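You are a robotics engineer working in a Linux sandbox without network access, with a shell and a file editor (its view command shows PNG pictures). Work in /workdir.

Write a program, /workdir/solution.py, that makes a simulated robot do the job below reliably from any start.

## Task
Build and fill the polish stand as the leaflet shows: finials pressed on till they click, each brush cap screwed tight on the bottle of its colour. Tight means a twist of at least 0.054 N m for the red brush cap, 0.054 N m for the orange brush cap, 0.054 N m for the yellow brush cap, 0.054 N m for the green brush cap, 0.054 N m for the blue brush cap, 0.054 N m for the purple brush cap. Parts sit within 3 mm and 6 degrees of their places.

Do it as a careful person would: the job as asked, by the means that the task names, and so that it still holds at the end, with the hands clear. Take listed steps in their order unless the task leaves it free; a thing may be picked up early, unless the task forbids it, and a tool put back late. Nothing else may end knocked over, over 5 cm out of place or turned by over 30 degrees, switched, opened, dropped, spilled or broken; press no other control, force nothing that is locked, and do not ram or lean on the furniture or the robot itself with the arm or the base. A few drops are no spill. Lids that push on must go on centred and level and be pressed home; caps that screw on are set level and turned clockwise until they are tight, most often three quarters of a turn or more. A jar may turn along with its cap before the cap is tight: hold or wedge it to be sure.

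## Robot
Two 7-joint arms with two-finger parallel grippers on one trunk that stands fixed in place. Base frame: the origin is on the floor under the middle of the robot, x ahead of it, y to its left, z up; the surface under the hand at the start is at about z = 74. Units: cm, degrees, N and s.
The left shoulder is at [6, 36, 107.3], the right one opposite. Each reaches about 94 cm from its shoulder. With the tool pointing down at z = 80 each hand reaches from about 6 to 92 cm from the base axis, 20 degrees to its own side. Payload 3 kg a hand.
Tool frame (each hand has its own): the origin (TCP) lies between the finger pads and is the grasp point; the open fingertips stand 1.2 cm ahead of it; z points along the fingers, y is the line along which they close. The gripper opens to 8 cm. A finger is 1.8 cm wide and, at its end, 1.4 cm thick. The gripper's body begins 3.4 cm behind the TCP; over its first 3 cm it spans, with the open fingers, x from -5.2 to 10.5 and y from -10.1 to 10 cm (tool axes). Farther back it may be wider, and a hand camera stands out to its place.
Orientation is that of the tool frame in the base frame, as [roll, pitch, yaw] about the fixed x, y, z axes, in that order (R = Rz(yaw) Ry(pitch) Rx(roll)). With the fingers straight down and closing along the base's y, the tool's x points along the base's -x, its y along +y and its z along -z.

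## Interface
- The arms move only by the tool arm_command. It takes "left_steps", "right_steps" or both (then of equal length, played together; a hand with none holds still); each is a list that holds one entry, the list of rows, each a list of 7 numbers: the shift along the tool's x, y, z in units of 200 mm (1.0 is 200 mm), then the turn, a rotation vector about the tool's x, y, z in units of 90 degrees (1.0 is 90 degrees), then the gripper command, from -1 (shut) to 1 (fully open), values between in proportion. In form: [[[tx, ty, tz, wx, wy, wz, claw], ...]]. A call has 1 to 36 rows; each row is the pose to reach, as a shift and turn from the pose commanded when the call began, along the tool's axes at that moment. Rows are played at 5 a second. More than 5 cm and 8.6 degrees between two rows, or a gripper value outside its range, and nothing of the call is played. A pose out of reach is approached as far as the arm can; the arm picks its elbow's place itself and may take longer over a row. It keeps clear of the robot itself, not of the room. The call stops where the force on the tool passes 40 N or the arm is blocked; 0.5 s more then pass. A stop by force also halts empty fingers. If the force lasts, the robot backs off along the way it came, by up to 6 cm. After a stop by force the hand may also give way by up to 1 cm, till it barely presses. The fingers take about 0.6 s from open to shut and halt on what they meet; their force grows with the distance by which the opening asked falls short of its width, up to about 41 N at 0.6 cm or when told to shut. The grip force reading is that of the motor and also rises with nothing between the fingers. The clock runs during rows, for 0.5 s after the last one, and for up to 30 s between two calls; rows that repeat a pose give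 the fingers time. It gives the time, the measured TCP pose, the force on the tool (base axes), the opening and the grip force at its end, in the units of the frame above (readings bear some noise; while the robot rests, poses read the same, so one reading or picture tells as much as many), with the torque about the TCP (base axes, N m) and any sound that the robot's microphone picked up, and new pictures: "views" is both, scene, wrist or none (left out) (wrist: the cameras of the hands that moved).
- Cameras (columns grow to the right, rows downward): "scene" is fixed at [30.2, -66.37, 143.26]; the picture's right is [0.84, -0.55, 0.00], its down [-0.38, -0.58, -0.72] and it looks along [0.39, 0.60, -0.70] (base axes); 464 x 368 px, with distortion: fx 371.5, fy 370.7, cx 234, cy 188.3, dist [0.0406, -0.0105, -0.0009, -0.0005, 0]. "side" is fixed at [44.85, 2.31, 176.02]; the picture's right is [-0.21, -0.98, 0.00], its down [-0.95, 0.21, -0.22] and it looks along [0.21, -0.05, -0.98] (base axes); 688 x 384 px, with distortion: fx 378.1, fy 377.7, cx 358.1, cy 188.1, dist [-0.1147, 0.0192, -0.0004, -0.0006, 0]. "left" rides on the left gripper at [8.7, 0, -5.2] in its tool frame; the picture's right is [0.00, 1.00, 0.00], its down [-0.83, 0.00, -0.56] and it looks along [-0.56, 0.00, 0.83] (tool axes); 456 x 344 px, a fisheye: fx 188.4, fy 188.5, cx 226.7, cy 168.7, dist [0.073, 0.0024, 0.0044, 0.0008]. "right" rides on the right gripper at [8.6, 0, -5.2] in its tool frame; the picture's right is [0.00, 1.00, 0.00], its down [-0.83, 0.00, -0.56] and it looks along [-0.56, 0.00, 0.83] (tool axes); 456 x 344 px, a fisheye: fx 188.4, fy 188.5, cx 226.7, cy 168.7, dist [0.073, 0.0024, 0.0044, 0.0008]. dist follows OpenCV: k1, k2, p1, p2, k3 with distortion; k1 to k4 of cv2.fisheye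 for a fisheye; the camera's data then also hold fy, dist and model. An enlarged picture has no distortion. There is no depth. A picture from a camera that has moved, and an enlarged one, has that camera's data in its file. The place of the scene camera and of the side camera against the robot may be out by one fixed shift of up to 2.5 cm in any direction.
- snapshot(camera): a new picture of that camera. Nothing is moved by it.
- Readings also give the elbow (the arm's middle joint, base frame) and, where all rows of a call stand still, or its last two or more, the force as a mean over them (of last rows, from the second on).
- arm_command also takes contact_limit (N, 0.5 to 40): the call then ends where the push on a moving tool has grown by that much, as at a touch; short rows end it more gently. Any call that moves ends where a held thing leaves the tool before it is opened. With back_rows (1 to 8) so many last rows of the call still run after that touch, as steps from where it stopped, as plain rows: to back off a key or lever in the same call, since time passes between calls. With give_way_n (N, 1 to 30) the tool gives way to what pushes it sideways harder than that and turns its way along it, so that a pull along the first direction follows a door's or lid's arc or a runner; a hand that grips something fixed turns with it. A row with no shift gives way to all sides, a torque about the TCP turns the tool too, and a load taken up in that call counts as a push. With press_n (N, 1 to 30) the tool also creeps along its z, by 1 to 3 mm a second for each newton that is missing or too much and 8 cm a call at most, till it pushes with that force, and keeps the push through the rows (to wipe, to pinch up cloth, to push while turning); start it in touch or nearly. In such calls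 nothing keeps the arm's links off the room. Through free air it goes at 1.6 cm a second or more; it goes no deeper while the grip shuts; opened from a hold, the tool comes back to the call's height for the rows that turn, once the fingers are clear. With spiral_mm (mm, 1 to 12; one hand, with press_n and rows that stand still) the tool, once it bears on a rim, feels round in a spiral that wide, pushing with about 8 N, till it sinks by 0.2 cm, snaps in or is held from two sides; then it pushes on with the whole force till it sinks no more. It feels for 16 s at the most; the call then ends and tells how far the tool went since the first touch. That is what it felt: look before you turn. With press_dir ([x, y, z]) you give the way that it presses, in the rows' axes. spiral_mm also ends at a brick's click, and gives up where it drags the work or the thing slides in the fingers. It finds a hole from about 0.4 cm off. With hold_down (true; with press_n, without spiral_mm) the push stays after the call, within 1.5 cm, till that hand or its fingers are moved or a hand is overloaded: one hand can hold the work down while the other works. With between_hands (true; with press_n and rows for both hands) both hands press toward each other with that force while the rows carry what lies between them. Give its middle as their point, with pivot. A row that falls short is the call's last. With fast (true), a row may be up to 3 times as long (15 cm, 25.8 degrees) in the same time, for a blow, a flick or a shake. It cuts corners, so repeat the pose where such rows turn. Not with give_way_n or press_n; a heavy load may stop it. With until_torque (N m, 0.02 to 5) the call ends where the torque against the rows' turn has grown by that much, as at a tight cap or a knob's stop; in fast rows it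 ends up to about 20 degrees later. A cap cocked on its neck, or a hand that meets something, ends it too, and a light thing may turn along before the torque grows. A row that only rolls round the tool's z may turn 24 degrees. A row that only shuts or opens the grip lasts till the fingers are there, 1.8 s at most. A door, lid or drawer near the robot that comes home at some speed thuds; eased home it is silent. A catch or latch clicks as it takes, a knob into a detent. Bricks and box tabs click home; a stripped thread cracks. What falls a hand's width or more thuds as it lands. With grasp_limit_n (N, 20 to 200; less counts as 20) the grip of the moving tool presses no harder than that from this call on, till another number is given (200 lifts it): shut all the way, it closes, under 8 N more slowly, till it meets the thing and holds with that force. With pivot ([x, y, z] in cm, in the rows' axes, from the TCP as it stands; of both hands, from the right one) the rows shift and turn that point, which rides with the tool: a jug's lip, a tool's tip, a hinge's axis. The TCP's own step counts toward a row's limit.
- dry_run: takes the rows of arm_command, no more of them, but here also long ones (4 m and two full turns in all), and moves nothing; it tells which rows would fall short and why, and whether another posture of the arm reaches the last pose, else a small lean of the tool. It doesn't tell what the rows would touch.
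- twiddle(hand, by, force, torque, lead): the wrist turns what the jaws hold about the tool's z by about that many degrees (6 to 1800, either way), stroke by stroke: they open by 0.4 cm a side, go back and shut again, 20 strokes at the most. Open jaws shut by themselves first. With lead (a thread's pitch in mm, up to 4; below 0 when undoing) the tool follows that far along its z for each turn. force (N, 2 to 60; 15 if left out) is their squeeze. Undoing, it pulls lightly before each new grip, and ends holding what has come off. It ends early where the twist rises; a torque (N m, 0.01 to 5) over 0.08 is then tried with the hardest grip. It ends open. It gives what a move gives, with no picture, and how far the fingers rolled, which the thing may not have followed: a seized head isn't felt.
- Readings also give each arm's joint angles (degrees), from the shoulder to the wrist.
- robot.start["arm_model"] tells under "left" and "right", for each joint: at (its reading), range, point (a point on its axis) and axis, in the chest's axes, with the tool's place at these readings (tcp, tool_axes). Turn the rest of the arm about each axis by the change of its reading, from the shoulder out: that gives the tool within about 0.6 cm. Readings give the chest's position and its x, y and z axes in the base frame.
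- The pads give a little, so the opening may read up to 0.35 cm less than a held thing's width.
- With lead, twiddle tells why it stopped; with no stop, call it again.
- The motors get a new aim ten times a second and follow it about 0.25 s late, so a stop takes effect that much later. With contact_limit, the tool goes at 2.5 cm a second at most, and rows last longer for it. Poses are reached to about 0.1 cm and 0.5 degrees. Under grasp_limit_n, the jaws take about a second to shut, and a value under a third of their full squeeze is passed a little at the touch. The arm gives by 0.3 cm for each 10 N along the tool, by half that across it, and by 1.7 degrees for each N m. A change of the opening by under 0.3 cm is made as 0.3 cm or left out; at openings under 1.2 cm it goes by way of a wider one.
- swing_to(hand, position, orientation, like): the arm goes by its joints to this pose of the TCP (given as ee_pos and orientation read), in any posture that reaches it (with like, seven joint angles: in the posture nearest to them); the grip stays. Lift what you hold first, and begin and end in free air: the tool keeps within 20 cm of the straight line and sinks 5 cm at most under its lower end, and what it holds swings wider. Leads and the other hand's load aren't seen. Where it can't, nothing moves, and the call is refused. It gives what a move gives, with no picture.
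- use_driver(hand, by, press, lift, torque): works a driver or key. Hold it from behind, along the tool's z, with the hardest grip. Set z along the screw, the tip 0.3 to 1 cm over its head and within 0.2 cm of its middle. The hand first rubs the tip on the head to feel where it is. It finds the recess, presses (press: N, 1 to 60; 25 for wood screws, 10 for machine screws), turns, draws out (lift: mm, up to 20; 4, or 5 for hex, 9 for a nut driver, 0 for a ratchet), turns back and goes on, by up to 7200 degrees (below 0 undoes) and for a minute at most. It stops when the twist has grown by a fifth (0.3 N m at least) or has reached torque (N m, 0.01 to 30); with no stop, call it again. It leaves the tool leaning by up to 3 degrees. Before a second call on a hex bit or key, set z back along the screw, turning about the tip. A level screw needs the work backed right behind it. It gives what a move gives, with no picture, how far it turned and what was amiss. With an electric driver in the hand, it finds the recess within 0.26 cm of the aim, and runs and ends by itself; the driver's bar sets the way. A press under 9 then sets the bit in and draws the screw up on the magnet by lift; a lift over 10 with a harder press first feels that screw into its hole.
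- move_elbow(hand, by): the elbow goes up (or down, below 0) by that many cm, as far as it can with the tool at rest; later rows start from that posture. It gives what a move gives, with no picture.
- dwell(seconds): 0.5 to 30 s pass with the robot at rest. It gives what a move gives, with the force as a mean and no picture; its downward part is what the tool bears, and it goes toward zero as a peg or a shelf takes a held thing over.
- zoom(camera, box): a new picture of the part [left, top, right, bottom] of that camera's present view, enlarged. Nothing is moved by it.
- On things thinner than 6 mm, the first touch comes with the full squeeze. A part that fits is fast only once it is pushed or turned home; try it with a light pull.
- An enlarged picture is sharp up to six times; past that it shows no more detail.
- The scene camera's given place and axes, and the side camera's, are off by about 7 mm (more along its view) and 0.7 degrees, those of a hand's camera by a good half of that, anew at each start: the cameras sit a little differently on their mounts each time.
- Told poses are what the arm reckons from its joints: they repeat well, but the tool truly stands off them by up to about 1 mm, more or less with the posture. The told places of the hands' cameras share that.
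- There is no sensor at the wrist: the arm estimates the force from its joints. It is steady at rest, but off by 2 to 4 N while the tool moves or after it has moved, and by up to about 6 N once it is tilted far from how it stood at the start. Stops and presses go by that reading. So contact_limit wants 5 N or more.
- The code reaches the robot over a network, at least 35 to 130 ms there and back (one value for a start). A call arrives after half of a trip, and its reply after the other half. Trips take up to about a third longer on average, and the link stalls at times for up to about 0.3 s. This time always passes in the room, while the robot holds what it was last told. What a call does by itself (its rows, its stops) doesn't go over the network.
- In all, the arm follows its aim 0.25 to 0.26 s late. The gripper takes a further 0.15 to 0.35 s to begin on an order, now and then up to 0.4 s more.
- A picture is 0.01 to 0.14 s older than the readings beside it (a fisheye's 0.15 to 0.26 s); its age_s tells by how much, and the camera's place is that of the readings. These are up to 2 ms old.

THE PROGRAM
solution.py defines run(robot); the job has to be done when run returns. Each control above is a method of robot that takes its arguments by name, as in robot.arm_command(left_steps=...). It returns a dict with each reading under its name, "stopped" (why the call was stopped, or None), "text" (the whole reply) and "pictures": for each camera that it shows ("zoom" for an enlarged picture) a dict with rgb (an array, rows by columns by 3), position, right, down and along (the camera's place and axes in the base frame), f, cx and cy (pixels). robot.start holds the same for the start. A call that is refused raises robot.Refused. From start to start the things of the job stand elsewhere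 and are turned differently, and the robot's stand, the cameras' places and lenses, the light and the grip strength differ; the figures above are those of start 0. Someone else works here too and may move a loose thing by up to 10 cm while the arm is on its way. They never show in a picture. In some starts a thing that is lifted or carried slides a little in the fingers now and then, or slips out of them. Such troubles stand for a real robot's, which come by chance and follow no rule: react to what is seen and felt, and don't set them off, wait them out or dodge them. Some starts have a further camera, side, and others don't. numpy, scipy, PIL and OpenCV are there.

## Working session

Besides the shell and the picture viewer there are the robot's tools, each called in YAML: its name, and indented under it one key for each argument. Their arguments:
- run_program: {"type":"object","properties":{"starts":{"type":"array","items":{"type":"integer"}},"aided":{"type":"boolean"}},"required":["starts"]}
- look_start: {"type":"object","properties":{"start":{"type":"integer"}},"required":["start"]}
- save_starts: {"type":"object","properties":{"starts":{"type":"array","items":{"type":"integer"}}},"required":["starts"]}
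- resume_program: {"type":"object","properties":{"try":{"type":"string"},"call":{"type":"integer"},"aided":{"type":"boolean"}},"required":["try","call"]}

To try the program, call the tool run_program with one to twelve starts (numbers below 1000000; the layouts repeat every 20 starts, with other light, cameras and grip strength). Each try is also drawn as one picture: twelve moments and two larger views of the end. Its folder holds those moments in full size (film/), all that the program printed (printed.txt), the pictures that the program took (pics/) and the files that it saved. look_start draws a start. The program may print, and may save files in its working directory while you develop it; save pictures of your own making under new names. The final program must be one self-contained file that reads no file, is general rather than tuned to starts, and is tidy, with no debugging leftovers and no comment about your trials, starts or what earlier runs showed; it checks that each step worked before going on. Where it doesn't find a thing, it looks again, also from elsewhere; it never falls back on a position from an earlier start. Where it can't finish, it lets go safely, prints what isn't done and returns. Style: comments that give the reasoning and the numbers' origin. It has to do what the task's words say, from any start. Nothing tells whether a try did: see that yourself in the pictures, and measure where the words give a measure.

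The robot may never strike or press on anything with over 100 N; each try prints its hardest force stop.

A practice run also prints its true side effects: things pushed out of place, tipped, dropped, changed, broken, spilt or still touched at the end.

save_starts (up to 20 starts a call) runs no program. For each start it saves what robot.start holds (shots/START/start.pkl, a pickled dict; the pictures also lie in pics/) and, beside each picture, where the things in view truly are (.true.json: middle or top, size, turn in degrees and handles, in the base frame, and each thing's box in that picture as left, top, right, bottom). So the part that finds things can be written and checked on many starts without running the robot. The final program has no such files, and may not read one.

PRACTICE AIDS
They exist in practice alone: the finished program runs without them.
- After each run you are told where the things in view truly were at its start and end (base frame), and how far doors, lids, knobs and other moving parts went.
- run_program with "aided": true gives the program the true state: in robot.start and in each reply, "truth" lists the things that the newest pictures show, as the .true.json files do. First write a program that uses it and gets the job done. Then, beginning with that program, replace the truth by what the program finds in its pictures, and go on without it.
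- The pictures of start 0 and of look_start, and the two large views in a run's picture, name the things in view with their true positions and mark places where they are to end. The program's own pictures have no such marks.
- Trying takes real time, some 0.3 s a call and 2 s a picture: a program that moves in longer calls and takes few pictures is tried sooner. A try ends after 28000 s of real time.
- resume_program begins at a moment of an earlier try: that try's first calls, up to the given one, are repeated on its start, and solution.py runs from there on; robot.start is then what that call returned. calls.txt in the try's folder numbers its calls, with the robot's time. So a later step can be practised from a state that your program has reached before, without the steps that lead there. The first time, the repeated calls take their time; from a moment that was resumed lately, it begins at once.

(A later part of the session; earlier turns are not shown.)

```bash
cd /workdir && cat src/d_vision.py src/e_search.py
```

```text
# ----------------------------------------------------------------------------------------------
# Pictures and measuring.
# ----------------------------------------------------------------------------------------------

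GAMMA = 2.2  # pictures are blurred in linear light, so edges are unbiased only there


def camera_pose(picture):
    axes = np.c_[picture["right"], picture["down"], picture["along"]]
    return pose(picture["position"], Rotation.from_matrix(axes).as_matrix())


class View:
    """An enlarged picture from a hand's camera, which is a plain pinhole picture.

    The true camera pose is sag @ told @ eye.error: the arm's own error in this posture, the pose
    that the robot tells, and the error of the camera's mount.
    """

    def __init__(self, picture, eye, gap):
        self.eye, self.told, self.sag = eye, camera_pose(picture), np.eye(4)
        self.focal, self.centre = picture["f"], np.array([picture["cx"], picture["cy"]]) - 0.5
        self.image = cv2.GaussianBlur((picture["rgb"].astype(np.float32) / 255) ** GAMMA, (0, 0), 0.8)
        self.size = np.array(self.image.shape[1::-1])
        self.hand = hand_shape(gap)
        self.maps = {}

    @property
    def camera(self):
        return self.sag @ self.told @ self.eye.error

    @property
    def tool(self):
        return self.sag @ self.told @ inv(self.eye.mount)

    def project(self, points):
        local = apply(inv(self.camera), points)
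        return local[..., :2] / np.maximum(local[..., 2:], 1e-3) * self.focal + self.centre

    def inside(self, pixels, border=5):
        return ((pixels > border) & (pixels < self.size - 1 - border)).all(-1)

    def unhidden(self, points, things, owner=None, solids=None):
        """Which points lie in the picture with neither a thing nor the fingers in front."""
        eye = self.camera[:3, 3]
        seen = self.inside(self.project(points))
        local = inv(self.tool)
        seen[seen] = ~self.hand.hides(apply(local, eye), apply(local, points[seen]), grow=0.15)
        for thing in things:
            if seen.any():
                local = inv(thing.T)
                seen[seen] = ~thing.shape.hides(apply(local, eye), apply(local, points[seen]),
                                                solids[seen] if thing is owner else None)
        return seen

    def edges(self, thing, things):
        """The thing's edges that should show: points, tangents and weights."""
        points, tangents, _, weights, solids = thing.shape.outline(apply(inv(thing.T), self.camera[:3, 3]))
        points, tangents = apply(thing.T, points), tangents @ thing.T[:3, :3].T
        seen = self.unhidden(points, things, thing, solids)
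        return points[seen], tangents[seen], weights[seen]

    def match(self, points, tangents, reach):
        """Looks across each edge, up to reach pixels, for the step in colour that it makes.
        Gives the direction of the search, how far off the step lies and how distinct it is."""
        pixels = self.project(points)
        along = unit(self.project(points + 0.01 * tangents) - pixels)
        across = np.c_[-along[:, 1], along[:, 0]]
        offsets = np.arange(-reach - 1.5, reach + 1.6, 0.5)
        profile = 0
        for k in (-3, -1.5, 0, 1.5, 3):  # the mean along the edge evens out the grain
            at = (pixels[:, None] + across[:, None] * offsets[:, None] + k * along[:, None]).astype(np.float32)
            profile += cv2.remap(self.image, at, None, cv2.INTER_LINEAR, borderMode=cv2.BORDER_REPLICATE) / 5
        profile *= 255 / GAMMA * (profile.mean(1, keepdims=True) + 0.003) ** (1 / GAMMA - 1)
        steps, offsets = np.linalg.norm(profile[:, 4:] - profile[:, :-4], axis=2), offsets[3:-3]
        before, here, after = steps[:, :-2], steps[:, 1:-1], steps[:, 2:]
        peaks = (here >= before) & (here > after) & (here > 4)  # smaller steps are grain
        merit = peaks * np.sqrt(here) * np.exp(-(offsets / reach) ** 2)
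        best = np.arange(len(points)), merit.argmax(1)
        a, b, c = before[best], here[best], after[best]
        offset = offsets[best[1]] + 0.25 * (a - c) / np.minimum(a - 2 * b + c, -1e-6)
        found = merit[best] > 0
        return across, np.where(found, offset, 0), found * np.minimum(b / 15, 1)


class Freedom:
    """A way in which a fit may move things or cameras: along and about the axes of a frame, each
    with the spread that is expected beforehand (0 holds it still)."""

    def __init__(self, frame, spreads, things=(), views=(), eye=None):
        self.frame, self.spreads = frame, np.array(spreads, float)
        self.things, self.views, self.eye = things, views, eye
        self.total = np.zeros(6)

    def slopes(self, view, thing, points, gradient):
        """How the edges' offsets in this picture change with the six moves, or None."""
        frame, sign = self.frame, (thing in self.things) - (view in self.views)
        if view.eye is self.eye:
            frame, sign = view.camera, -1
        if not sign:
            return None
        gradient = gradient @ frame[:3, :3]
        return sign * np.c_[gradient, np.radians(np.cross(apply(inv(frame), points), gradient))]

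    def move(self, step):
        self.total += step
        motion = self.frame @ screw(step) @ inv(self.frame)
        for thing in self.things:
            thing.T = motion @ thing.T
        for view in self.views:
            view.sag = motion @ view.sag
        if self.eye:
            self.eye.error = self.eye.error @ screw(step)


def fit(views, subjects, things, freedoms, reaches=(0.4, 0.25, 0.15, 0.08, 0.05)):
    """Moves the freedoms till the subjects' edges lie on the steps in the pictures (Gauss-Newton
    with outliers damped). Each round searches within one of the reaches, in cm at the edge.
    Gives for each subject the share of its edges that were found and how many should show."""
    spreads = np.concatenate([f.spreads for f in freedoms]) + 1e-6
    for reach in reaches:
        rows, offsets, weights, widths = [], [], [], []
        support = {thing: np.zeros(2) for thing in subjects}
        for view, thing in itertools.product(views, subjects):
            points, tangents, weight = view.edges(thing, things)
            if not len(points):
                continue
            camera = view.camera
            local = apply(inv(camera), points)
            scale = view.focal / local[:, 2:]
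            width = float(np.clip(reach * np.median(scale), 2, 40))
            across, offset, distinct = view.match(points, tangents, width)
            gradient = np.c_[across, -(across * local[:, :2] / local[:, 2:]).sum(1)] * scale @ camera[:3, :3].T
            slopes = (f.slopes(view, thing, points, gradient) for f in freedoms)
            rows.append(np.hstack([np.zeros((len(points), 6)) if s is None else s for s in slopes]))
            offsets.append(offset)
            # An edge is good to half a pixel, and the models to about 0.02 cm.
            weights.append(weight * distinct / (0.5 ** 2 + (0.02 * scale[:, 0]) ** 2))
            widths.append(np.full(len(points), 0.3 * width))
            support[thing] += (weight * (distinct > 0) * (abs(offset) < 0.6 * width)).sum(), weight.sum()
        if not rows:
            break
        J, offsets, weights, widths = np.vstack(rows), *map(np.concatenate, (offsets, weights, widths))
        so_far, step = np.concatenate([f.total for f in freedoms]), np.zeros(len(spreads))
        for _ in range(6):
            damped = weights / (1 + ((J @ step - offsets) / widths) ** 2)
            step = np.linalg.solve(J.T @ (J * damped[:, None]) + np.diag(spreads ** -2),
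                                   J.T @ (damped * offsets) - so_far / spreads ** 2)
        for freedom, part in zip(freedoms, step.reshape(-1, 6)):
            freedom.move(part)
    return {thing: (found / max(count, 1e-6), count) for thing, (found, count) in support.items()}


def share_found(support):
    """The share of all the edges of a fit's subjects that were found."""
    shares, counts = np.array(list(support.values())).T
    return shares @ counts / (counts.sum() + 1e-6)


# ----------------------------------------------------------------------------------------------
# Finding things by their colour.
# ----------------------------------------------------------------------------------------------

# Colours are judged against the table's, which takes out each camera's cast and exposure. Gloss
# and blur only pull a colour toward the table's, so its hue holds: (hue, tolerance, least strength).
HUES = dict(red=(20, 18, 0.11), orange=(52, 13, 0.12), yellow=(87, 15, 0.11), brass=(79, 19, 0.085),
            green=(178, 32, 0.07), blue=(260, 11, 0.17), purple=(287, 15, 0.11), white=(246, 22, 0.055))


PRESENT = 0.65  # evidence for a thing in its place is 0.7 to 0.95; for a look-alike it stays under this


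def ramp(value, middle, width):
    return np.clip((value - middle) / width + 0.5, 0, 1)


def colour_map(view, colour):
    """How much each pixel looks like this colour, from 0 to 1."""
    if colour not in view.maps:
        red, green, blue = cv2.split((cv2.GaussianBlur(view.image, (0, 0), 1) / view.eye.table) ** (1 / GAMMA))
        total = red + green + blue + 0.05
        redness, warmth, light = (red - green) / total, ((red + green) / 2 - blue) / total, np.log(total / 3)
        strength, hue = np.hypot(redness, warmth), np.degrees(np.arctan2(warmth, redness))
        dull = ramp(-strength, -0.17, 0.04)
        if colour == "black":
            like = dull * ramp(-light, 0.45, 0.2) * ramp(-redness, -0.012, 0.016) * ramp(-warmth - light / 25, 0.04, 0.03)
        elif colour == "brown":
            like = ramp(-strength, -0.11, 0.04) * ramp(-light, 0.35, 0.2) * ramp(redness - 0.3 * warmth, 0.015, 0.016)
        else:
            middle, tolerance, least = HUES[colour]
            like = ramp(-abs(wrap(hue - middle)), -tolerance, 6) * ramp(strength, least, 0.04)
            if colour == "white":
                like *= dull * ramp(light, -0.6, 0.2)
        view.maps[colour] = like.astype(np.float32)
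    return view.maps[colour]


def open_ground(view, thing, things):
    """The pixels in which to look for a thing: not the fingers, nor what has colours like its own."""
    mask = np.ones(view.size[::-1], np.float32)
    hulls = list(apply(view.tool, view.hand.corners()))
    for other in things:
        golden = {thing.colour, other.colour} == {"brass", "yellow"}
        if other is not thing and (other.colour == thing.colour or golden or other.kind in ("leaflet", "sign")):
            hulls += list(apply(other.T, other.shape.corners()))
        elif other.kind == "slab" and thing.colour in ("brass", "yellow"):
            hulls += list(apply(other.T, other.shape.corners()[1:]))
    for hull in hulls:
        if apply(inv(view.camera), hull)[:, 2].min() > 0.5:
            cv2.fillConvexPoly(mask, cv2.convexHull(view.project(hull).round().astype(np.int32)), 0)
    return mask


def thin(points, count):
    return points[np.unique(np.linspace(0, len(points) - 1, count).astype(int))] if len(points) else points


def likeness(view, thing, mask, T, shifts):
    """For each shift of pose T: how much of the thing's colour lies within its outline, less how
    much lies just outside. A pose that is mostly out of sight counts for less."""
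    shape, eye = thing.shape, apply(inv(T), view.camera[:3, 3])
    skin = shape.skin[np.isin(shape.skin[:, 6], shape.painted)]
    skin = skin[(unit(eye - skin[:, :3]) * skin[:, 3:6]).sum(1) > 0.25, :3]
    points, _, outward, _, solids = shape.outline(eye)
    halo = (points + 0.6 * shape.step * outward)[np.isin(solids, shape.painted) & outward.any(1)]
    means = []
    for sample in (skin, halo):
        if not len(sample):
            return np.zeros(len(shifts))
        pixels = view.project(apply(T, thin(sample, 60)) + shifts[:, None]).astype(np.float32)
        seen = cv2.remap(mask, pixels, None, cv2.INTER_NEAREST)
        like = cv2.remap(colour_map(view, thing.colour), pixels, None, cv2.INTER_LINEAR)
        means.append(((like * seen).sum(1) / (seen.sum(1) + 1e-6), seen.mean(1)))
    (inner, inner_seen), (outer, outer_seen) = means
    enough = 0.25 if thing.kind == "leaflet" else 0.65  # no one picture holds the whole leaflet
    return (inner - outer) * np.minimum(np.minimum(inner_seen, outer_seen) / enough, 1)


def sweep(view, thing, mask, T, frame, reach, step, angles):
    """The best of the poses that T takes when shifted in the frame's x-y plane and turned about
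    the frame's z: its likeness and the pose."""
    shifts = grid(spread(-reach, reach, step), spread(-reach, reach, step), [0]) @ frame[:3, :3].T
    best = (-1.0, T)
    for angle in angles:
        turned = frame @ turn(angle * Z) @ inv(frame) @ T
        scores = likeness(view, thing, mask, turned, shifts)
        if scores.max() > best[0]:
            best = (scores.max(), pose(shifts[scores.argmax()]) @ turned)
    return best


def coloured(view, thing, things):
    """The share of the thing's surface that shows its colour, and the share that is in sight."""
    skin = thing.shape.skin[np.isin(thing.shape.skin[:, 6], thing.shape.painted)]
    eye = apply(inv(thing.T), view.camera[:3, 3])
    skin = skin[(unit(eye - skin[:, :3]) * skin[:, 3:6]).sum(1) > 0.25]
    points = apply(thing.T, skin[:, :3])
    seen = view.unhidden(points, things, thing, skin[:, 6].astype(int))
    if not seen.any():
        return 0.0, 0.0
    columns, rows = view.project(points[seen]).round().astype(int).T
    return colour_map(view, thing.colour)[rows, columns].mean(), seen.mean()


def on_table(thing, reach=0.5, angle=3.0, also=()):
    """The freedom of a thing that rests on something: it may slide and turn."""
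    is_round = thing.shape.turns == ROUND and thing.T[2, 2] > 0.9
    return Freedom(pose(thing.T[:3, 3]), (reach, reach, 0, 0, 0, 0 if is_round else angle), [thing, *also])


def glimpses(view, thing, things, rests, area):
    """The poses that suit a thing's colour best in one picture, each with its likeness. rests are
    the poses, at x = y = 0, in which it may lie, each with the turns to try; area is (x from, x to,
    y from, y to)."""
    mask, step = open_ground(view, thing, things), thing.shape.step
    like = colour_map(view, thing.colour) * mask
    middle = thing.shape.centres[0] / (4 if thing.kind == "leaflet" else 1)
    block = 10 * step
    probe = grid(*[spread(-block / 2, block / 2, step)] * 2, [0])
    results = []
    for rest, angles in rests:
        found = []
        for x, y in grid(spread(*area[:2], block), spread(*area[2:], block)):
            # Most blocks hold none of the colour and need no closer look.
            pixels = view.project(apply(shift(x, y) @ rest, middle) + probe[None]).astype(np.float32)
            if cv2.remap(like, pixels, None, cv2.INTER_NEAREST).sum() > 2:
                found.append(sweep(view, thing, mask, shift(x, y) @ rest, shift(x, y), 0.6 * block, step, angles))
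        fine = (angles[1] - angles[0]) / 3 * np.arange(-2, 3) if len(angles) > 1 else [0]
        kept = []
        for score, T in sorted(found, key=lambda f: -f[0]):
            fresh = all(norm(T[:3, 3] - U[:3, 3]) > 3 * step for U in kept)
            if score > 0.3 and len(kept) < 3 and fresh and T[0, 3] < area[1]:  # beyond that is the wall
                kept.append(T)
                results.append(sweep(view, thing, mask, T, pose(T[:3, 3]), step, step / 4, fine))
    return results


def weigh(views, thing, things, starts, freedom=on_table, reaches=(0.4, 0.3, 0.2, 0.12)):
    """Fits a thing to the pictures from each of these poses. Gives the best evidence, which is the
    mean of the shares of its edges and of its colour that show, and the pose that has it. Where
    too little of it is in sight to tell, the evidence is 0."""
    best = (0.0, starts[0])
    for T in starts:
        trial = Thing(thing.kind, thing.colour, T=T)
        company = [other for other in things if other is not thing] + [trial]
        support, _ = fit(views, [trial], company, [freedom(trial)], reaches)[trial]
        share, sight = np.array([coloured(view, trial, company) for view in views]).T
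        if sight.max() > (0.1 if thing.kind == "leaflet" else 0.3):
            evidence = (support + (share * sight).sum() / sight.sum()) / 2
            if evidence > best[0] + 0.01:  # among equals the earlier start is the likelier
                best = (evidence, trial.T)
    return best


def near(thing, T):
    """Starts for a fit round a pose. The long edges of a long thing fit anywhere along it, and
    the leaflet's print blurs its colour so much that it may be half its length off."""
    reach = 21 if thing.kind == "leaflet" else 1.4 if thing.shape.halves[0, 0] > 5 else 0
    return [T @ shift(x) for x in sorted(np.arange(-reach, reach + 0.1, 0.7), key=abs)]


def search(views, thing, things, rests, area, freedom=on_table):
    """Looks for a thing in some pictures. Gives its pose, or None."""
    others = [other for other in things if other is not thing]
    candidates = [glimpse for view in views for glimpse in glimpses(view, thing, others, rests, area)]
    best, best_pose = 0, None
    for score, T in sorted(candidates, key=lambda c: -c[0])[:8]:
        evidence, T = weigh(views, thing, others, [T], freedom)
        if evidence > PRESENT and evidence + score / 3 > best:
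            best, best_pose = evidence + score / 3, T
    return None if best_pose is None else weigh(views, thing, others, near(thing, best_pose), freedom)[1]


def slid_to(views, thing, things, tool, grip):
    """The pose of a held thing that has slid or swung between the pads, or None if it has not.

    Only edges count here, since colours are all gloss from so near. Nearly all edges of a true
    pose are found, and nearly half of a false one by chance, so a missing edge tells about three
    times as much as a found one.
    """
    down = -unit(tool[2, :3] * (1, 0, 1))  # the way that its weight draws it along the pads

    def fitted(slide, reaches=(0.25, 0.18, 0.12, 0.08)):
        aside, drop, swing = slide
        T = tool @ pose(aside * np.cross(Y, down) + drop * down) @ turn(swing * Y) @ grip
        trial = Thing(thing.kind, thing.colour, T=T)
        company = [other for other in things if other is not thing] + [trial]
        between_pads = Freedom(tool, (0.3, 0.05, 0.3, 0.4, 4, 0.4), [trial])
        share, count = fit(views, [trial], company, [between_pads], reaches)[trial]
        way = norm((inv(tool) @ trial.T @ inv(grip))[:3, 3])  # among equals the shorter slide is the likelier
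        return count * (4 * share - 3) - 5 * way, share, count, trial.T

    still, share, count, _ = fitted((0, 0, 0), (0.1, 0.08))
    note("in hand", share, count)
    if share > 0.9:
        return None
    slides = grid(spread(-1, 1, 0.5), spread(-0.5, 2.5, 0.5), (0, -4, 4, -9, 9))
    best, share, _, T = max(map(fitted, slides), key=lambda result: result[0])
    note("slid?", still, best, share, vec(inv(tool) @ T @ inv(grip)))
    return T if share > 0.75 and best > still + 6 + 0.2 * count else None
```

```bash
cd /workdir && cat dev/hook.py dev/planall.py dev/stat.py dev/lg.sh dev/st.sh; ls runs | tail -30; df -h /workdir | tail -1
```

```text
# ======== dev hooks ========
import pickle, base64, zlib, time, traceback
np.set_printoptions(precision=2,suppress=True,linewidth=170)
def vec(T): return np.r_[T[:3,3],turn_of(T)]
LOG=open('log.txt','w'); NP=[0]; NC=[0]
def log(*a): print(*a,file=LOG,flush=True)
def note(*a): log('  >',*[('%.2f'%x if isinstance(x,float) else x[:40] if isinstance(x,str) else x) for x in a])
_print=print
def print(*a,**k):
    _print(*a,**k)
    if 'file' not in k: _print('##',*a,file=LOG,flush=True)
STD=('time_s','left_','right_','chest','left joints','right joints')
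class Spy:
    def __init__(s,r): s.r=r; s.start=r.start; s.Refused=r.Refused
    def __getattr__(s,n):
        f=getattr(s.r,n)
        def g(**k):
            NC[0]+=1
            try: r=f(**k)
            except Exception as e: log(NC[0],'EXC',n,str(e)[:300]); raise
            if n in('zoom','snapshot'):
                NP[0]+=1; p=list(r['pictures'].values())[0]
                if SAVE: pickle.dump(p,open('p%03d.pkl'%NP[0],'wb'))
                return r
            h='left' if 'left_steps' in k or k.get('hand')=='left' else 'right'
            extra=[l for l in r['text'].split('\n') if not l.startswith(STD)]
            o={a:b for a,b in k.items() if not a.endswith('steps')}
            if h+'_ee_pos' in r: log(NC[0],'%.0f'%r['time_s'],h[0],'' if n=='arm_command' else n,len(k[h+'_steps'][0]) if h+'_steps' in k else '',o or '',r[h+'_ee_pos'],r[h+'_orientation'],*([ 'q',np.round(r[h+'_joint angles']).astype(int),'e',r[h+'_elbow']] if JOINTS else []),'F',r[h+'_contact_force'],'g',r[h+'_finger_gap'],r[h+'_grip_force'],' | '.join(extra).replace('the force on the tool changed by as much as was asked; the commanded pose now lies on the row\'s line, as far along as the tool got','TOUCH'))
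            else: log(NC[0],n,r['text'])
            return r
        return g
SAVE=True; JOINTS=False
_pic=Arm.picture
def pic(s,box):
    v=_pic(s,box); v.n=NP[0]; return v
Arm.picture=pic
def overlay(v,subjects,things,reach=2.5):
    g=v.image**(1/GAMMA); im=np.ascontiguousarray(np.clip(g[:,:,::-1]*(135/np.percentile(g,75)),0,255).astype(np.uint8))
    for t in subjects:
        P,tg,w=v.edges(t,things)
        if not len(P): continue
        _,off,d=v.match(P,tg,reach)
        for a,o,dd in zip(v.project(P),off,d): cv2.circle(im,tuple(np.round(a*16).astype(int)),12,(0,255,0) if dd>0 and abs(o)<reach*.6 else (0,0,255),-1,cv2.LINE_AA,4)
    cv2.putText(im,str(v.n),(4,16),0,.55,(255,255,255)); return im
_measure=Scene.measure
def measure(s,arm,views,subjects,*a,**k):
    before={t:t.T.copy() for t in subjects}; grip=arm.grip if arm.held else None
    if SAVE: pickle.dump((state(s),arm.side,[(v.n,v.sag,arm.gap) for v in views],[s.all.index(t) for t in subjects if t in s.all]),open('m%03d.pkl'%views[-1].n,'wb'))
    r=_measure(s,arm,views,subjects,*a,**k)
    log('   measure',[v.n for v in views],'sag',vec(inv(arm.told)@arm.tool)[2:5],*['%s %.2f/%d %s'%(t.name,*r[t],(vec(arm.grip@inv(grip)) if t is arm.held else vec(inv(before[t])@t.T)[[0,1,5]])) for t in subjects])
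    for v in views: cv2.imwrite('o%03d.jpg'%v.n,overlay(v,subjects,s.things))
    return r
Scene.measure=measure
def state(j):
    return dict(things=[(t.T,j.all.index(t.base) if t.base else None) for t in j.all],
      arms=[{k:(j.all.index(v) if k=='held' and v else {a:(b if a!='rgb' else b.shape) for a,b in v.items()} if k=='lens' else {a:b for a,b in v.items() if a not in('pictures','arm_model','truth','text')} if k=='reading' else v) for k,v in a.__dict__.items() if k!='robot'} for a in j.arms],
      extra={k:v for k,v in j.__dict__.items() if isinstance(v,(int,float,str,bool))})
def restore(robot,st):
    class R: start=None
    j=Job.__new__(Job); init=Arm.__init__; Arm.__init__=lambda s,r,side:None; Job.__init__(j,robot); Arm.__init__=init
    for t,(T,b) in zip(j.all,st['things']): t.T=T; t.base=None if b is None else j.all[b]
    for a,d in zip(j.arms,st['arms']):
        a.clicks=0; a.__dict__.update(d); a.robot=robot; a.held=None if d['held'] is None else j.all[d['held']]; a.lens=dict(d['lens'],rgb=np.zeros(d['lens']['rgb']))
    j.__dict__.update(st['extra']); return j
def save(j,name):
    pickle.dump(state(j),open('st_%s.pkl'%name,'wb')); log('== saved',name,'call',NC[0])
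def resumed(robot): return restore(Spy(robot),pickle.loads(zlib.decompress(base64.b64decode(STATE))))
def dump(j):
    for t in j.all: log('  ',t.name,None if t.T is None else (t.T[:3,3].round(2),round(yaw_of(t.T),1)))
"offline: plans every step of every layout from the true poses"
exec(open('/workdir/dev/rp.py').read())
R=[]; note=lambda *a: R.append(a)
Arm.can_reach=lambda s,p: True
Scene.use=lambda s,a:a
SC=pickle.load(open('dev/scenes.pkl','rb'))
ST=pickle.load(open('runs/030_start90/st_00.pkl','rb'))
def scene(i):
    j=restore(None,ST)
    for t in j.all: t.T=None; t.base=None
    for k,c,T in SC[i]:
        t=next(t for t in j.all if t.kind==k and t.colour==c and t.T is None); t.T=T.copy()
    for c in j.caps.values():
        if c.T is None: c.T=j.caps['red'].T.copy()
    j.find_rack(); j.holder.T=j.sign.T@shift(z=-.4); j.sign.base=j.holder
    return j
class Done(Exception): pass
def trial(j):
    out=[]
    def pick(thing,move): out.append('%s%.0f'%(move.arm.side[0],move.cost)); move.arm.held=thing
    def put(arm,place): arm.held.T=place.T; arm.held.base=place.base; arm.held=None; out.append('>')
    def approach(arm,thing,grasp):
        out.append(str(R[-1]))
        if thing is j.sign: raise Done
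    j.pick,j.put,j.approach=pick,put,approach; j.let_go=lambda a:0
    for a in j.arms: a.go=lambda *a,**k:0
    for thing,place in j.steps():
        try: arm=j.fetch(thing,place)
        except Done: break
        except Setback as s: out.append('FAIL '+thing.name)
        for a in j.arms: a.held=None
        thing.T,thing.base=place.T,place.base
        if thing.kind=='cap':
            try: j.upright_over(thing,min(grasps('cap'),key=lambda g:g.cost).pose,2.95)
            except Setback: out.append('NOTURN '+thing.name)
            thing.T=thing.T@shift(z=-.45)
        if thing.kind=='finial':
            try: j.upright_over(thing,shift(z=FINIAL_HEIGHT+1.2)@DOWN,0)
            except Setback: out.append('NOPRESS')
    return ' '.join(out)
if __name__=='__main__':
    for i in map(int,sys.argv[1:]) if sys.argv[1:] else range(20):
        t=time.time(); print(i,trial(scene(i)).replace('array',''),'%.0fs'%(time.time()-t),flush=True)
import sys,re,glob
for d in sorted(sum((glob.glob(f'/workdir/runs/{a}*') for a in sys.argv[1:]),[])):
    txt=open(d+'/log.txt').read().split('==== STEP ')[1:]
    out=[]
    for s in txt:
        name=' '.join(s.split('\n')[0].split()[:-2])
        n=len(re.findall('> hover|> peck',s))
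        mis=re.findall(r'> misfit ([\d.]+)',s)
        seat=re.findall(r'> seated \D*([\d.]+) \[(.*)\]',s)
        bad=[f'{e}:{v.split()[2]}' for e,v in seat if float(e)<0.72 or abs(float(v.split()[2]))>0.15]
        if n>1 or bad or any(float(m)>0.25 for m in mis): out.append(f'{name} n={n} mis={mis} {bad or ""}')
    print(d[-12:],' | '.join(out).replace("'",""))
#!/bin/bash
# lg.sh RUN PATTERN BEFORE AFTER : log lines round the first match
grep -m${5:-1} -B$3 -A$4 -E "$2" /workdir/runs/$1/log.txt | sed -e 's/hardest press of base, trunk or arm so far/HP/' -e "s/{'contact_limit': \([0-9]*\)}/c\1/" -e 's/  */ /g' | cut -c1-${W:-170}
#!/bin/bash
# st.sh RUN STEPNAME [all]: the notes (or all lines) of one step
awk -v n="==== STEP $2" 'index($0,"==== STEP")==1{p=(index($0,n)==1)} p' /workdir/runs/$1/log.txt | grep -E "${3:-^(  >|##|DROP|====)}" | sed -e 's/hardest press of base, trunk or arm so far/HP/' -e "s/{'contact_limit': \([0-9]*\)}/c\1/" -e 's/  */ /g' | cut -c1-${W:-170}
036_start102
037_start112
037_start113
037_start114
037_start115
037_start116
037_start117
037_start118
037_start119
037_start120
037_start122
037_start128
037_start130
038_start113
038_start118
038_start119
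039_start140
039_start141
039_start142
039_start143
039_start144
039_start145
039_start146
039_start147
039_start149
039_start151
039_start155
039_start159
040_start141
040_start144
/dev/vda        252G  8.0G   74G  10% /
```

```bash
cd /workdir && grep -h "^## Setback\|^## FAILED\|^## Setting" runs/039_*/log.txt | sed -e 's/Setback at the [a-z]* bottle: //' -e 's/\(red\|orange\|yellow\|green\|blue\|purple\) bottle/B/g' | cut -c1-110 | sort | uniq -c | sort -rn; grep -c "out of reach" runs/039_*/log.txt; grep -h "^## " runs/037_*/log.txt | cut -c1-120 | sed -e 's/\(red\|orange\|yellow\|green\|blue\|purple\) /C /g' | sort | uniq -c | sort -rn
```

```text
     77 ## neither hand can bring the B to its place.
     70 ## the B was dropped.
     12 ## the right hand was stopped: out of reach.
     11 ## FAILED B neither hand can bring the B to its place
     10 ## the B does not sit in its place.
      7 ## the B has slipped out of the fingers.
      7 ## no free way for the right hand.
      6 ## the B is not where it was.
      2 ## Setback at the finial: the finial is not where it was.
      1 ## the right hand was stopped: stopped in row 8 (right hand): the force on the tool changed by as much as was 
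      1 ## the B had to be put down.
      1 ## the B does not go in.
      1 ## FAILED B the right hand was stopped: out of reach
      1 ## FAILED B no free way for the right hand
runs/039_start140/log.txt:4
runs/039_start141/log.txt:3
runs/039_start142/log.txt:17
runs/039_start143/log.txt:0
runs/039_start144/log.txt:0
runs/039_start145/log.txt:4
runs/039_start146/log.txt:0
runs/039_start147/log.txt:0
runs/039_start149/log.txt:0
runs/039_start151/log.txt:0
runs/039_start155/log.txt:3
runs/039_start159/log.txt:0
     11 ## The stand is built and filled.
      5 ## Setback at the C bottle: the C bottle has slipped out of the fingers.
      4 ## Setback at the C bottle: neither hand can bring the C bottle to its place.
      2 ## Setback at the C bottle: the C bottle is not where it was.
      1 ## Setback at the well bar: the well bar is not where it was.
      1 ## Setback at the sign: the sign does not sit in its place.
      1 ## Setback at the riser: the riser is not where it was.
      1 ## Setback at the riser: the right hand was stopped: stopped in row 7 (right hand): the force on the tool changed by as 
      1 ## Setback at the riser: the right hand was stopped: stopped in row 6 (right hand): the force on the tool changed by as 
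      1 ## Setback at the C cap: the C cap does not go in.
      1 ## Setback at the C cap: the C cap did not run down its thread.
      1 ## Giving up: neither hand can bring the C bottle to its place. Not done: C bottle, C bottle, C bottle, b
```

```bash
cd /workdir && for r in 140 141 145 155; do echo == $r; grep -B1 -A3 "out of reach" runs/039_start$r/log.txt | sed -e 's/hardest press of base, trunk or arm so far/HP/' -e 's/  */ /g' | cut -c1-260 | head -14; done; echo; grep -B6 "no free way" runs/039_*/log.txt | sed -e 's/hardest press of base, trunk or arm so far/HP/' -e 's/  */ /g' | cut -c1-220 | head -24
```

```text
== 140
262 518 r 3 {'contact_limit': 10} [40.36, -24.05, 79.25] [-180.0, 24.8, 179.9] F [-0.5, -0.9, -0.1] g 3.76 0.1 
263 519 r 11 {'contact_limit': 10} [40.44, -23.98, 78.53] [-180.0, 24.8, 179.9] F [1.4, -0.1, -0.4] g 3.76 0.1 right hand out of reach, approached as far as the arm can: row 3 (row 3: joint 6 at its end (1 is at the shoulder); short by 0.5 cm and 0.0 degrees)
## Setback at the blue bottle: the right hand was stopped: out of reach.
264 521 r 2 [40.44, -23.98, 78.51] [-180.0, 24.8, 179.9] F [1.3, -0.2, -0.5] g 4.46 0.1 
265 524 r 10 {'contact_limit': 15} [40.43, -23.99, 82.51] [-180.0, 24.8, 179.9] F [0.1, -2.0, 0.0] g 4.46 0.0 
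266 527 r 9 [36.54, -24.07, 102.28] [-179.8, -10.0, -180.0] F [-0.7, -0.4, -0.6] g 4.46 0.1 
--
294 592 r 3 {'contact_limit': 10} [41.33, -23.92, 80.24] [-176.0, 29.0, -179.3] F [2.4, -1.0, 0.2] g 3.76 0.1 
295 593 r 11 {'contact_limit': 10} [41.32, -23.91, 79.6] [-176.1, 29.0, -179.3] F [1.7, 0.6, 0.5] g 3.76 0.1 right hand out of reach, approached as far as the arm can: row 3 (row 3: joint 6 at its end (1 is at the shoulder); short by 0.5 cm and 0.0 degrees)
## Setback at the blue bottle: the right hand was stopped: out of reach.
296 594 r 2 [41.33, -23.91, 79.6] [-176.1, 29.0, -179.3] F [1.7, 0.6, 0.5] g 4.46 0.0 
297 597 r 10 {'contact_limit': 15} [41.41, -23.89, 83.64] [-176.1, 29.0, -179.3] F [-0.1, -0.3, -0.1] g 4.46 0.1 
298 601 r 15 [56.85, -62.01, 105.33] [-179.9, 0.0, 179.9] F [0.0, 0.2, 0.9] g 4.46 0.0 
== 141
329 dry_run every row is in reach
330 692 r 3 [40.66, 28.0, 89.07] [-180.0, -44.8, -0.9] F [0.9, -0.4, -2.0] g 2.58 29.2 right hand out of reach, approached as far as the arm can: row 3 (row 3: the arm would meet the other arm; short by 0.8 cm and 0.0 degrees)
## Setback at the purple bottle: the right hand was stopped: out of reach.
331 692 r 10 {'contact_limit': 15} [40.68, 28.03, 89.02] [-180.0, -44.8, -0.9] F [1.0, -0.2, -2.5] g 2.58 29.2 right hand out of reach, approached as far as the arm can: row 1 (row 1: the arm would meet the other arm; short by 0.6 cm and 0.0 degrees)
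332 695 r 6 [41.77, 27.99, 79.95] [-180.0, -44.8, -0.9] F [0.1, 0.1, -3.0] g 2.58 28.5 
333 699 r 20 {'contact_limit': 6} [41.82, 27.96, 75.96] [-180.0, -44.8, -0.9] F [-0.9, 0.5, -2.0] g 2.58 28.8 
334 701 r 11 {'contact_limit': 6} [41.8, 28.01, 75.9] [-180.0, -44.8, -0.9] F [-0.5, 1.0, -1.0] g 2.58 28.7 stopped in row 4 (right hand): TOUCH
== 145
398 821 r 3 {'contact_limit': 10} [62.28, -13.17, 82.95] [180.0, -53.4, -1.2] F [-0.6, -0.2, -2.2] g 3.97 0.1 
399 822 r 11 {'contact_limit': 10} [62.28, -13.18, 82.69] [180.0, -53.4, -1.2] F [-1.3, 0.0, -1.6] g 3.97 0.0 right hand out of reach, approached as far as the arm can: row 2 (row 2: joint 6 at its end (1 is at the shoulder); short by 0.6 cm and 0.0 degrees)
## Setback at the red bottle: the right hand was stopped: out of reach.
400 823 r 2 [62.27, -13.18, 82.7] [180.0, -53.4, -1.2] F [-1.2, -0.1, -1.7] g 4.68 0.0 
401 826 r 10 {'contact_limit': 15} [62.23, -13.23, 86.69] [180.0, -53.4, -1.2] F [-0.4, -1.0, -2.2] g 4.68 0.1 
402 831 r 20 [59.03, -13.25, 97.84] [-179.9, -22.5, -129.1] F [1.6, -0.6, -0.3] g 4.68 0.1 
--
 measure [106] sag [-0.11 -0.09 -0.16] red bottle 0.98/111 [-0. 0. -0.01]
419 874 r 3 {'contact_limit': 10} [61.88, -13.22, 83.99] [179.6, -54.4, -1.2] F [-0.3, -1.8, -0.7] g 3.78 0.1 right hand out of reach, approached as far as the arm can: row 3 (row 3: joint 6 at its end (1 is at the shoulder); short by 0.9 cm and 0.0 degrees)
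## Setback at the red bottle: the right hand was stopped: out of reach.
420 876 r 2 [61.88, -13.22, 83.98] [179.6, -54.4, -1.2] F [-0.5, -1.8, -0.7] g 4.46 0.0 
421 878 r 10 {'contact_limit': 15} [61.87, -13.28, 87.91] [179.6, -54.4, -1.2] F [0.5, -0.8, -3.4] g 4.46 0.1 
422 883 r 20 [58.91, -13.33, 98.2] [-179.8, -22.7, -128.9] F [-0.2, -0.2, -0.4] g 4.46 0.1 
== 155
 > rim [ 0.08 -0.01 1.16 -0.18 0.41 -0.17]
275 583 r 2 {'press_n': 8, 'press_dir': [0.7092013488547114, -0.0034508190098045443, 0.7049975451239658], 'spiral_mm': 3} [61.66, -17.4, 83.83] [-179.7, 44.7, -174.3] F [0.2, 1.7, -0.1] g 2.55 29.9 right hand out of reach, approached as far as the arm can: row
276 584 r 5 {'contact_limit': 18} [61.66, -17.39, 83.82] [-179.7, 44.7, -174.3] F [-0.4, 1.1, -1.3] g 2.55 30.1 right hand out of reach, approached as far as the arm can: row 1 (row 1: joint 6 at its end (1 is at the shoulder); short by 0.3 cm and 0.0 degrees)
 > rim [ 0.07 0.03 0.77 -0.53 0.81 -0.12]
277 597 r 2 {'press_n': 8, 'press_dir': [0.7042671316190969, 0.0027358603174197403, 0.7099298010291811], 'spiral_mm': 3} [61.66, -17.36, 83.39] [-179.6, 44.5, -174.5] F [-1.7, -1.2, 0.2] g 2.55 29.8 right hand out of reach, approached as far as the arm can: ro
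 > deep [ 0.06 0.06 0.34 -0.6 1.01 -0.39]
 > misfit 0.38
278 598 r 2 [61.68, -17.35, 83.5] [-179.6, 44.5, -174.5] F [0.3, 1.1, -0.3] g 3.25 0.0 

runs/039_start142/log.txt- > unwound [-28.8 5.7 1.8 114.9 -0.1 59.4 -27.1]
runs/039_start142/log.txt-295 641 r 10 [67.87, -29.42, 104.76] [179.6, 0.0, -100.5] F [-0.9, 0.3, -2.3] g 2.58 31.9 
runs/039_start142/log.txt-DROP purple bottle [ 67.8 -29.32 101.59 -0.04 0.34 -10.74]
runs/039_start142/log.txt-296 642 r 2 [67.87, -29.42, 104.71] [179.6, 0.0, -100.5] F [-0.6, 0.4, -1.4] g 3.78 0.2 heard: thud
runs/039_start142/log.txt-297 643 r 2 [67.87, -29.42, 104.71] [179.6, 0.0, -100.5] F [-0.5, 0.4, -1.4] g 0.0 24.8 heard: thud, thud, thud, thud
runs/039_start142/log.txt-## Setback at the purple bottle: the purple bottle was dropped.
runs/039_start142/log.txt:## Setback at the purple bottle: no free way for the right hand.
runs/039_start142/log.txt:## Setback at the purple bottle: no free way for the right hand.
runs/039_start142/log.txt:## Setback at the purple bottle: no free way for the right hand.
runs/039_start142/log.txt:## Setback at the purple bottle: no free way for the right hand.
runs/039_start142/log.txt:## Setback at the purple bottle: no free way for the right hand.
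runs/039_start142/log.txt:## Setback at the purple bottle: no free way for the right hand.
runs/039_start142/log.txt:## Setback at the purple bottle: no free way for the right hand.
runs/039_start142/log.txt:## FAILED purple bottle no free way for the right hand
```

```bash
cd /workdir && grep -B2 -A1 "out of reach" runs/039_start142/log.txt | sed -e 's/hardest press of base, trunk or arm so far/HP/' -e 's/  */ /g' -e 's/right hand out of reach, approached as far as the arm can/OOR/' | cut -c1-240 | head -50
```

```text
262 559 r 2 [50.17, -20.35, 87.93] [-179.6, -36.0, 142.9] F [-0.8, 1.7, -2.6] g 2.55 31.5 
263 563 r 16 [68.53, -20.01, 88.08] [179.9, 54.9, 177.1] F [-3.0, 0.3, -3.4] g 2.55 32.1 
264 563 r 4 [68.52, -20.04, 88.07] [-179.8, 54.9, 177.4] F [-3.0, 0.5, -3.7] g 2.55 32.0 OOR: row 1 (row 1: joint 6 at its end (1 is at the shoulder); short by 2.1 cm and 0.0 degrees)
## Setback at the blue bottle: the right hand was stopped: out of reach.
265 566 r 10 {'contact_limit': 15} [68.52, -20.1, 92.07] [-179.9, 54.9, 177.3] F [-2.0, 0.3, -3.3] g 2.55 32.3 
266 568 r 5 [62.78, -19.99, 92.21] [-179.3, 54.8, 177.6] F [-1.9, 0.8, -4.3] g 2.55 32.0 OOR: row 2 (row 2: joint 6 at its end (1 is at the shoulder); short by 1.9 cm and 0.0 degrees)
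## Setback at the blue bottle: the right hand was stopped: out of reach.
267 571 r 10 {'contact_limit': 15} [62.83, -20.05, 96.15] [-179.4, 54.8, 177.5] F [-1.3, 0.5, -3.4] g 2.55 31.8 
268 573 r 4 [49.39, -20.0, 96.25] [-179.4, 54.8, 177.5] F [-1.2, -1.0, -2.9] g 2.55 32.0 
269 574 r 7 [49.35, -20.13, 95.01] [-179.4, 54.7, 177.0] F [-1.3, 0.7, -2.2] g 2.58 32.2 OOR: row 1 (row 1: joint 6 at its end (1 is at the shoulder); short by 2.5 cm and 0.0 degrees)
## Setback at the blue bottle: the right hand was stopped: out of reach.
270 577 r 10 {'contact_limit': 15} [49.31, -20.16, 98.94] [-179.4, 54.7, 177.0] F [-3.0, -1.3, -4.6] g 2.55 31.5 
271 581 r 14 [52.65, -38.19, 101.36] [-179.7, 31.6, 178.3] F [-1.3, 0.0, -1.6] g 2.55 32.4 OOR: row 5 (row 5: joint 6, 7 at its end (1 is at the shoulder); short by 1.0 cm and 2.0 degrees)
## Setback at the blue bottle: the right hand was stopped: out of reach.
272 583 r 10 [52.63, -38.74, 101.34] [-179.7, 31.6, 178.8] F [-1.2, 2.5, -2.8] g 2.55 32.1 OOR: row 1 (row 1: joint 6, 7 at its end (1 is at the shoulder); short by 3.1 cm and 4.0 degrees)
## Setback at the blue bottle: the right hand was stopped: out of reach.
273 584 r 10 [52.71, -39.18, 101.33] [-179.8, 31.1, 178.8] F [-1.1, 2.5, -2.4] g 2.55 32.1 OOR: row 1 (row 1: joint 6, 7 at its end (1 is at the shoulder); short by 3.0 cm and 4.0 degrees)
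## Setback at the blue bottle: the right hand was stopped: out of reach.
274 586 r 9 [52.71, -39.73, 101.23] [-179.9, 31.1, 178.7] F [-2.1, 0.8, -1.9] g 2.55 32.5 OOR: row 1 (row 1: joint 6, 7 at its end (1 is at the shoulder); short by 3.4 cm and 5.0 degrees)
## Setback at the blue bottle: the right hand was stopped: out of reach.
## FAILED blue bottle the right hand was stopped: out of reach
275 587 r 9 [52.8, -40.24, 101.16] [180.0, 30.6, 178.6] F [-1.6, 1.2, -2.4] g 2.55 31.9 OOR: row 1 (row 1: joint 6, 7 at its end (1 is at the shoulder); short by 3.4 cm and 5.0 degrees)
276 592 r 20 {'contact_limit': 6} [52.83, -40.26, 95.29] [180.0, 30.6, 178.6] F [-1.9, 0.2, -0.8] g 2.55 32.3 
277 596 r 20 {'contact_limit': 6} [52.78, -40.26, 89.27] [180.0, 30.6, 178.6] F [-1.1, 1.1, -0.5] g 2.55 32.4 
278 601 r 20 {'contact_limit': 6} [52.81, -40.31, 83.33] [180.0, 30.6, 178.6] F [-1.4, 1.2, -0.5] g 2.58 31.5 
279 605 r 20 {'contact_limit': 6} [52.84, -40.31, 78.89] [-180.0, 30.5, 178.7] F [-1.2, 1.7, -0.9] g 2.55 32.7 OOR: row 16 (row 16: joint 6 at its end (1 is at the shoulder); short by 0.4 cm and 0.0 degrees)
280 606 r 2 [52.85, -40.32, 78.89] [-179.5, 30.4, 178.9] F [-1.6, 1.9, -1.1] g 3.25 0.1 
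```

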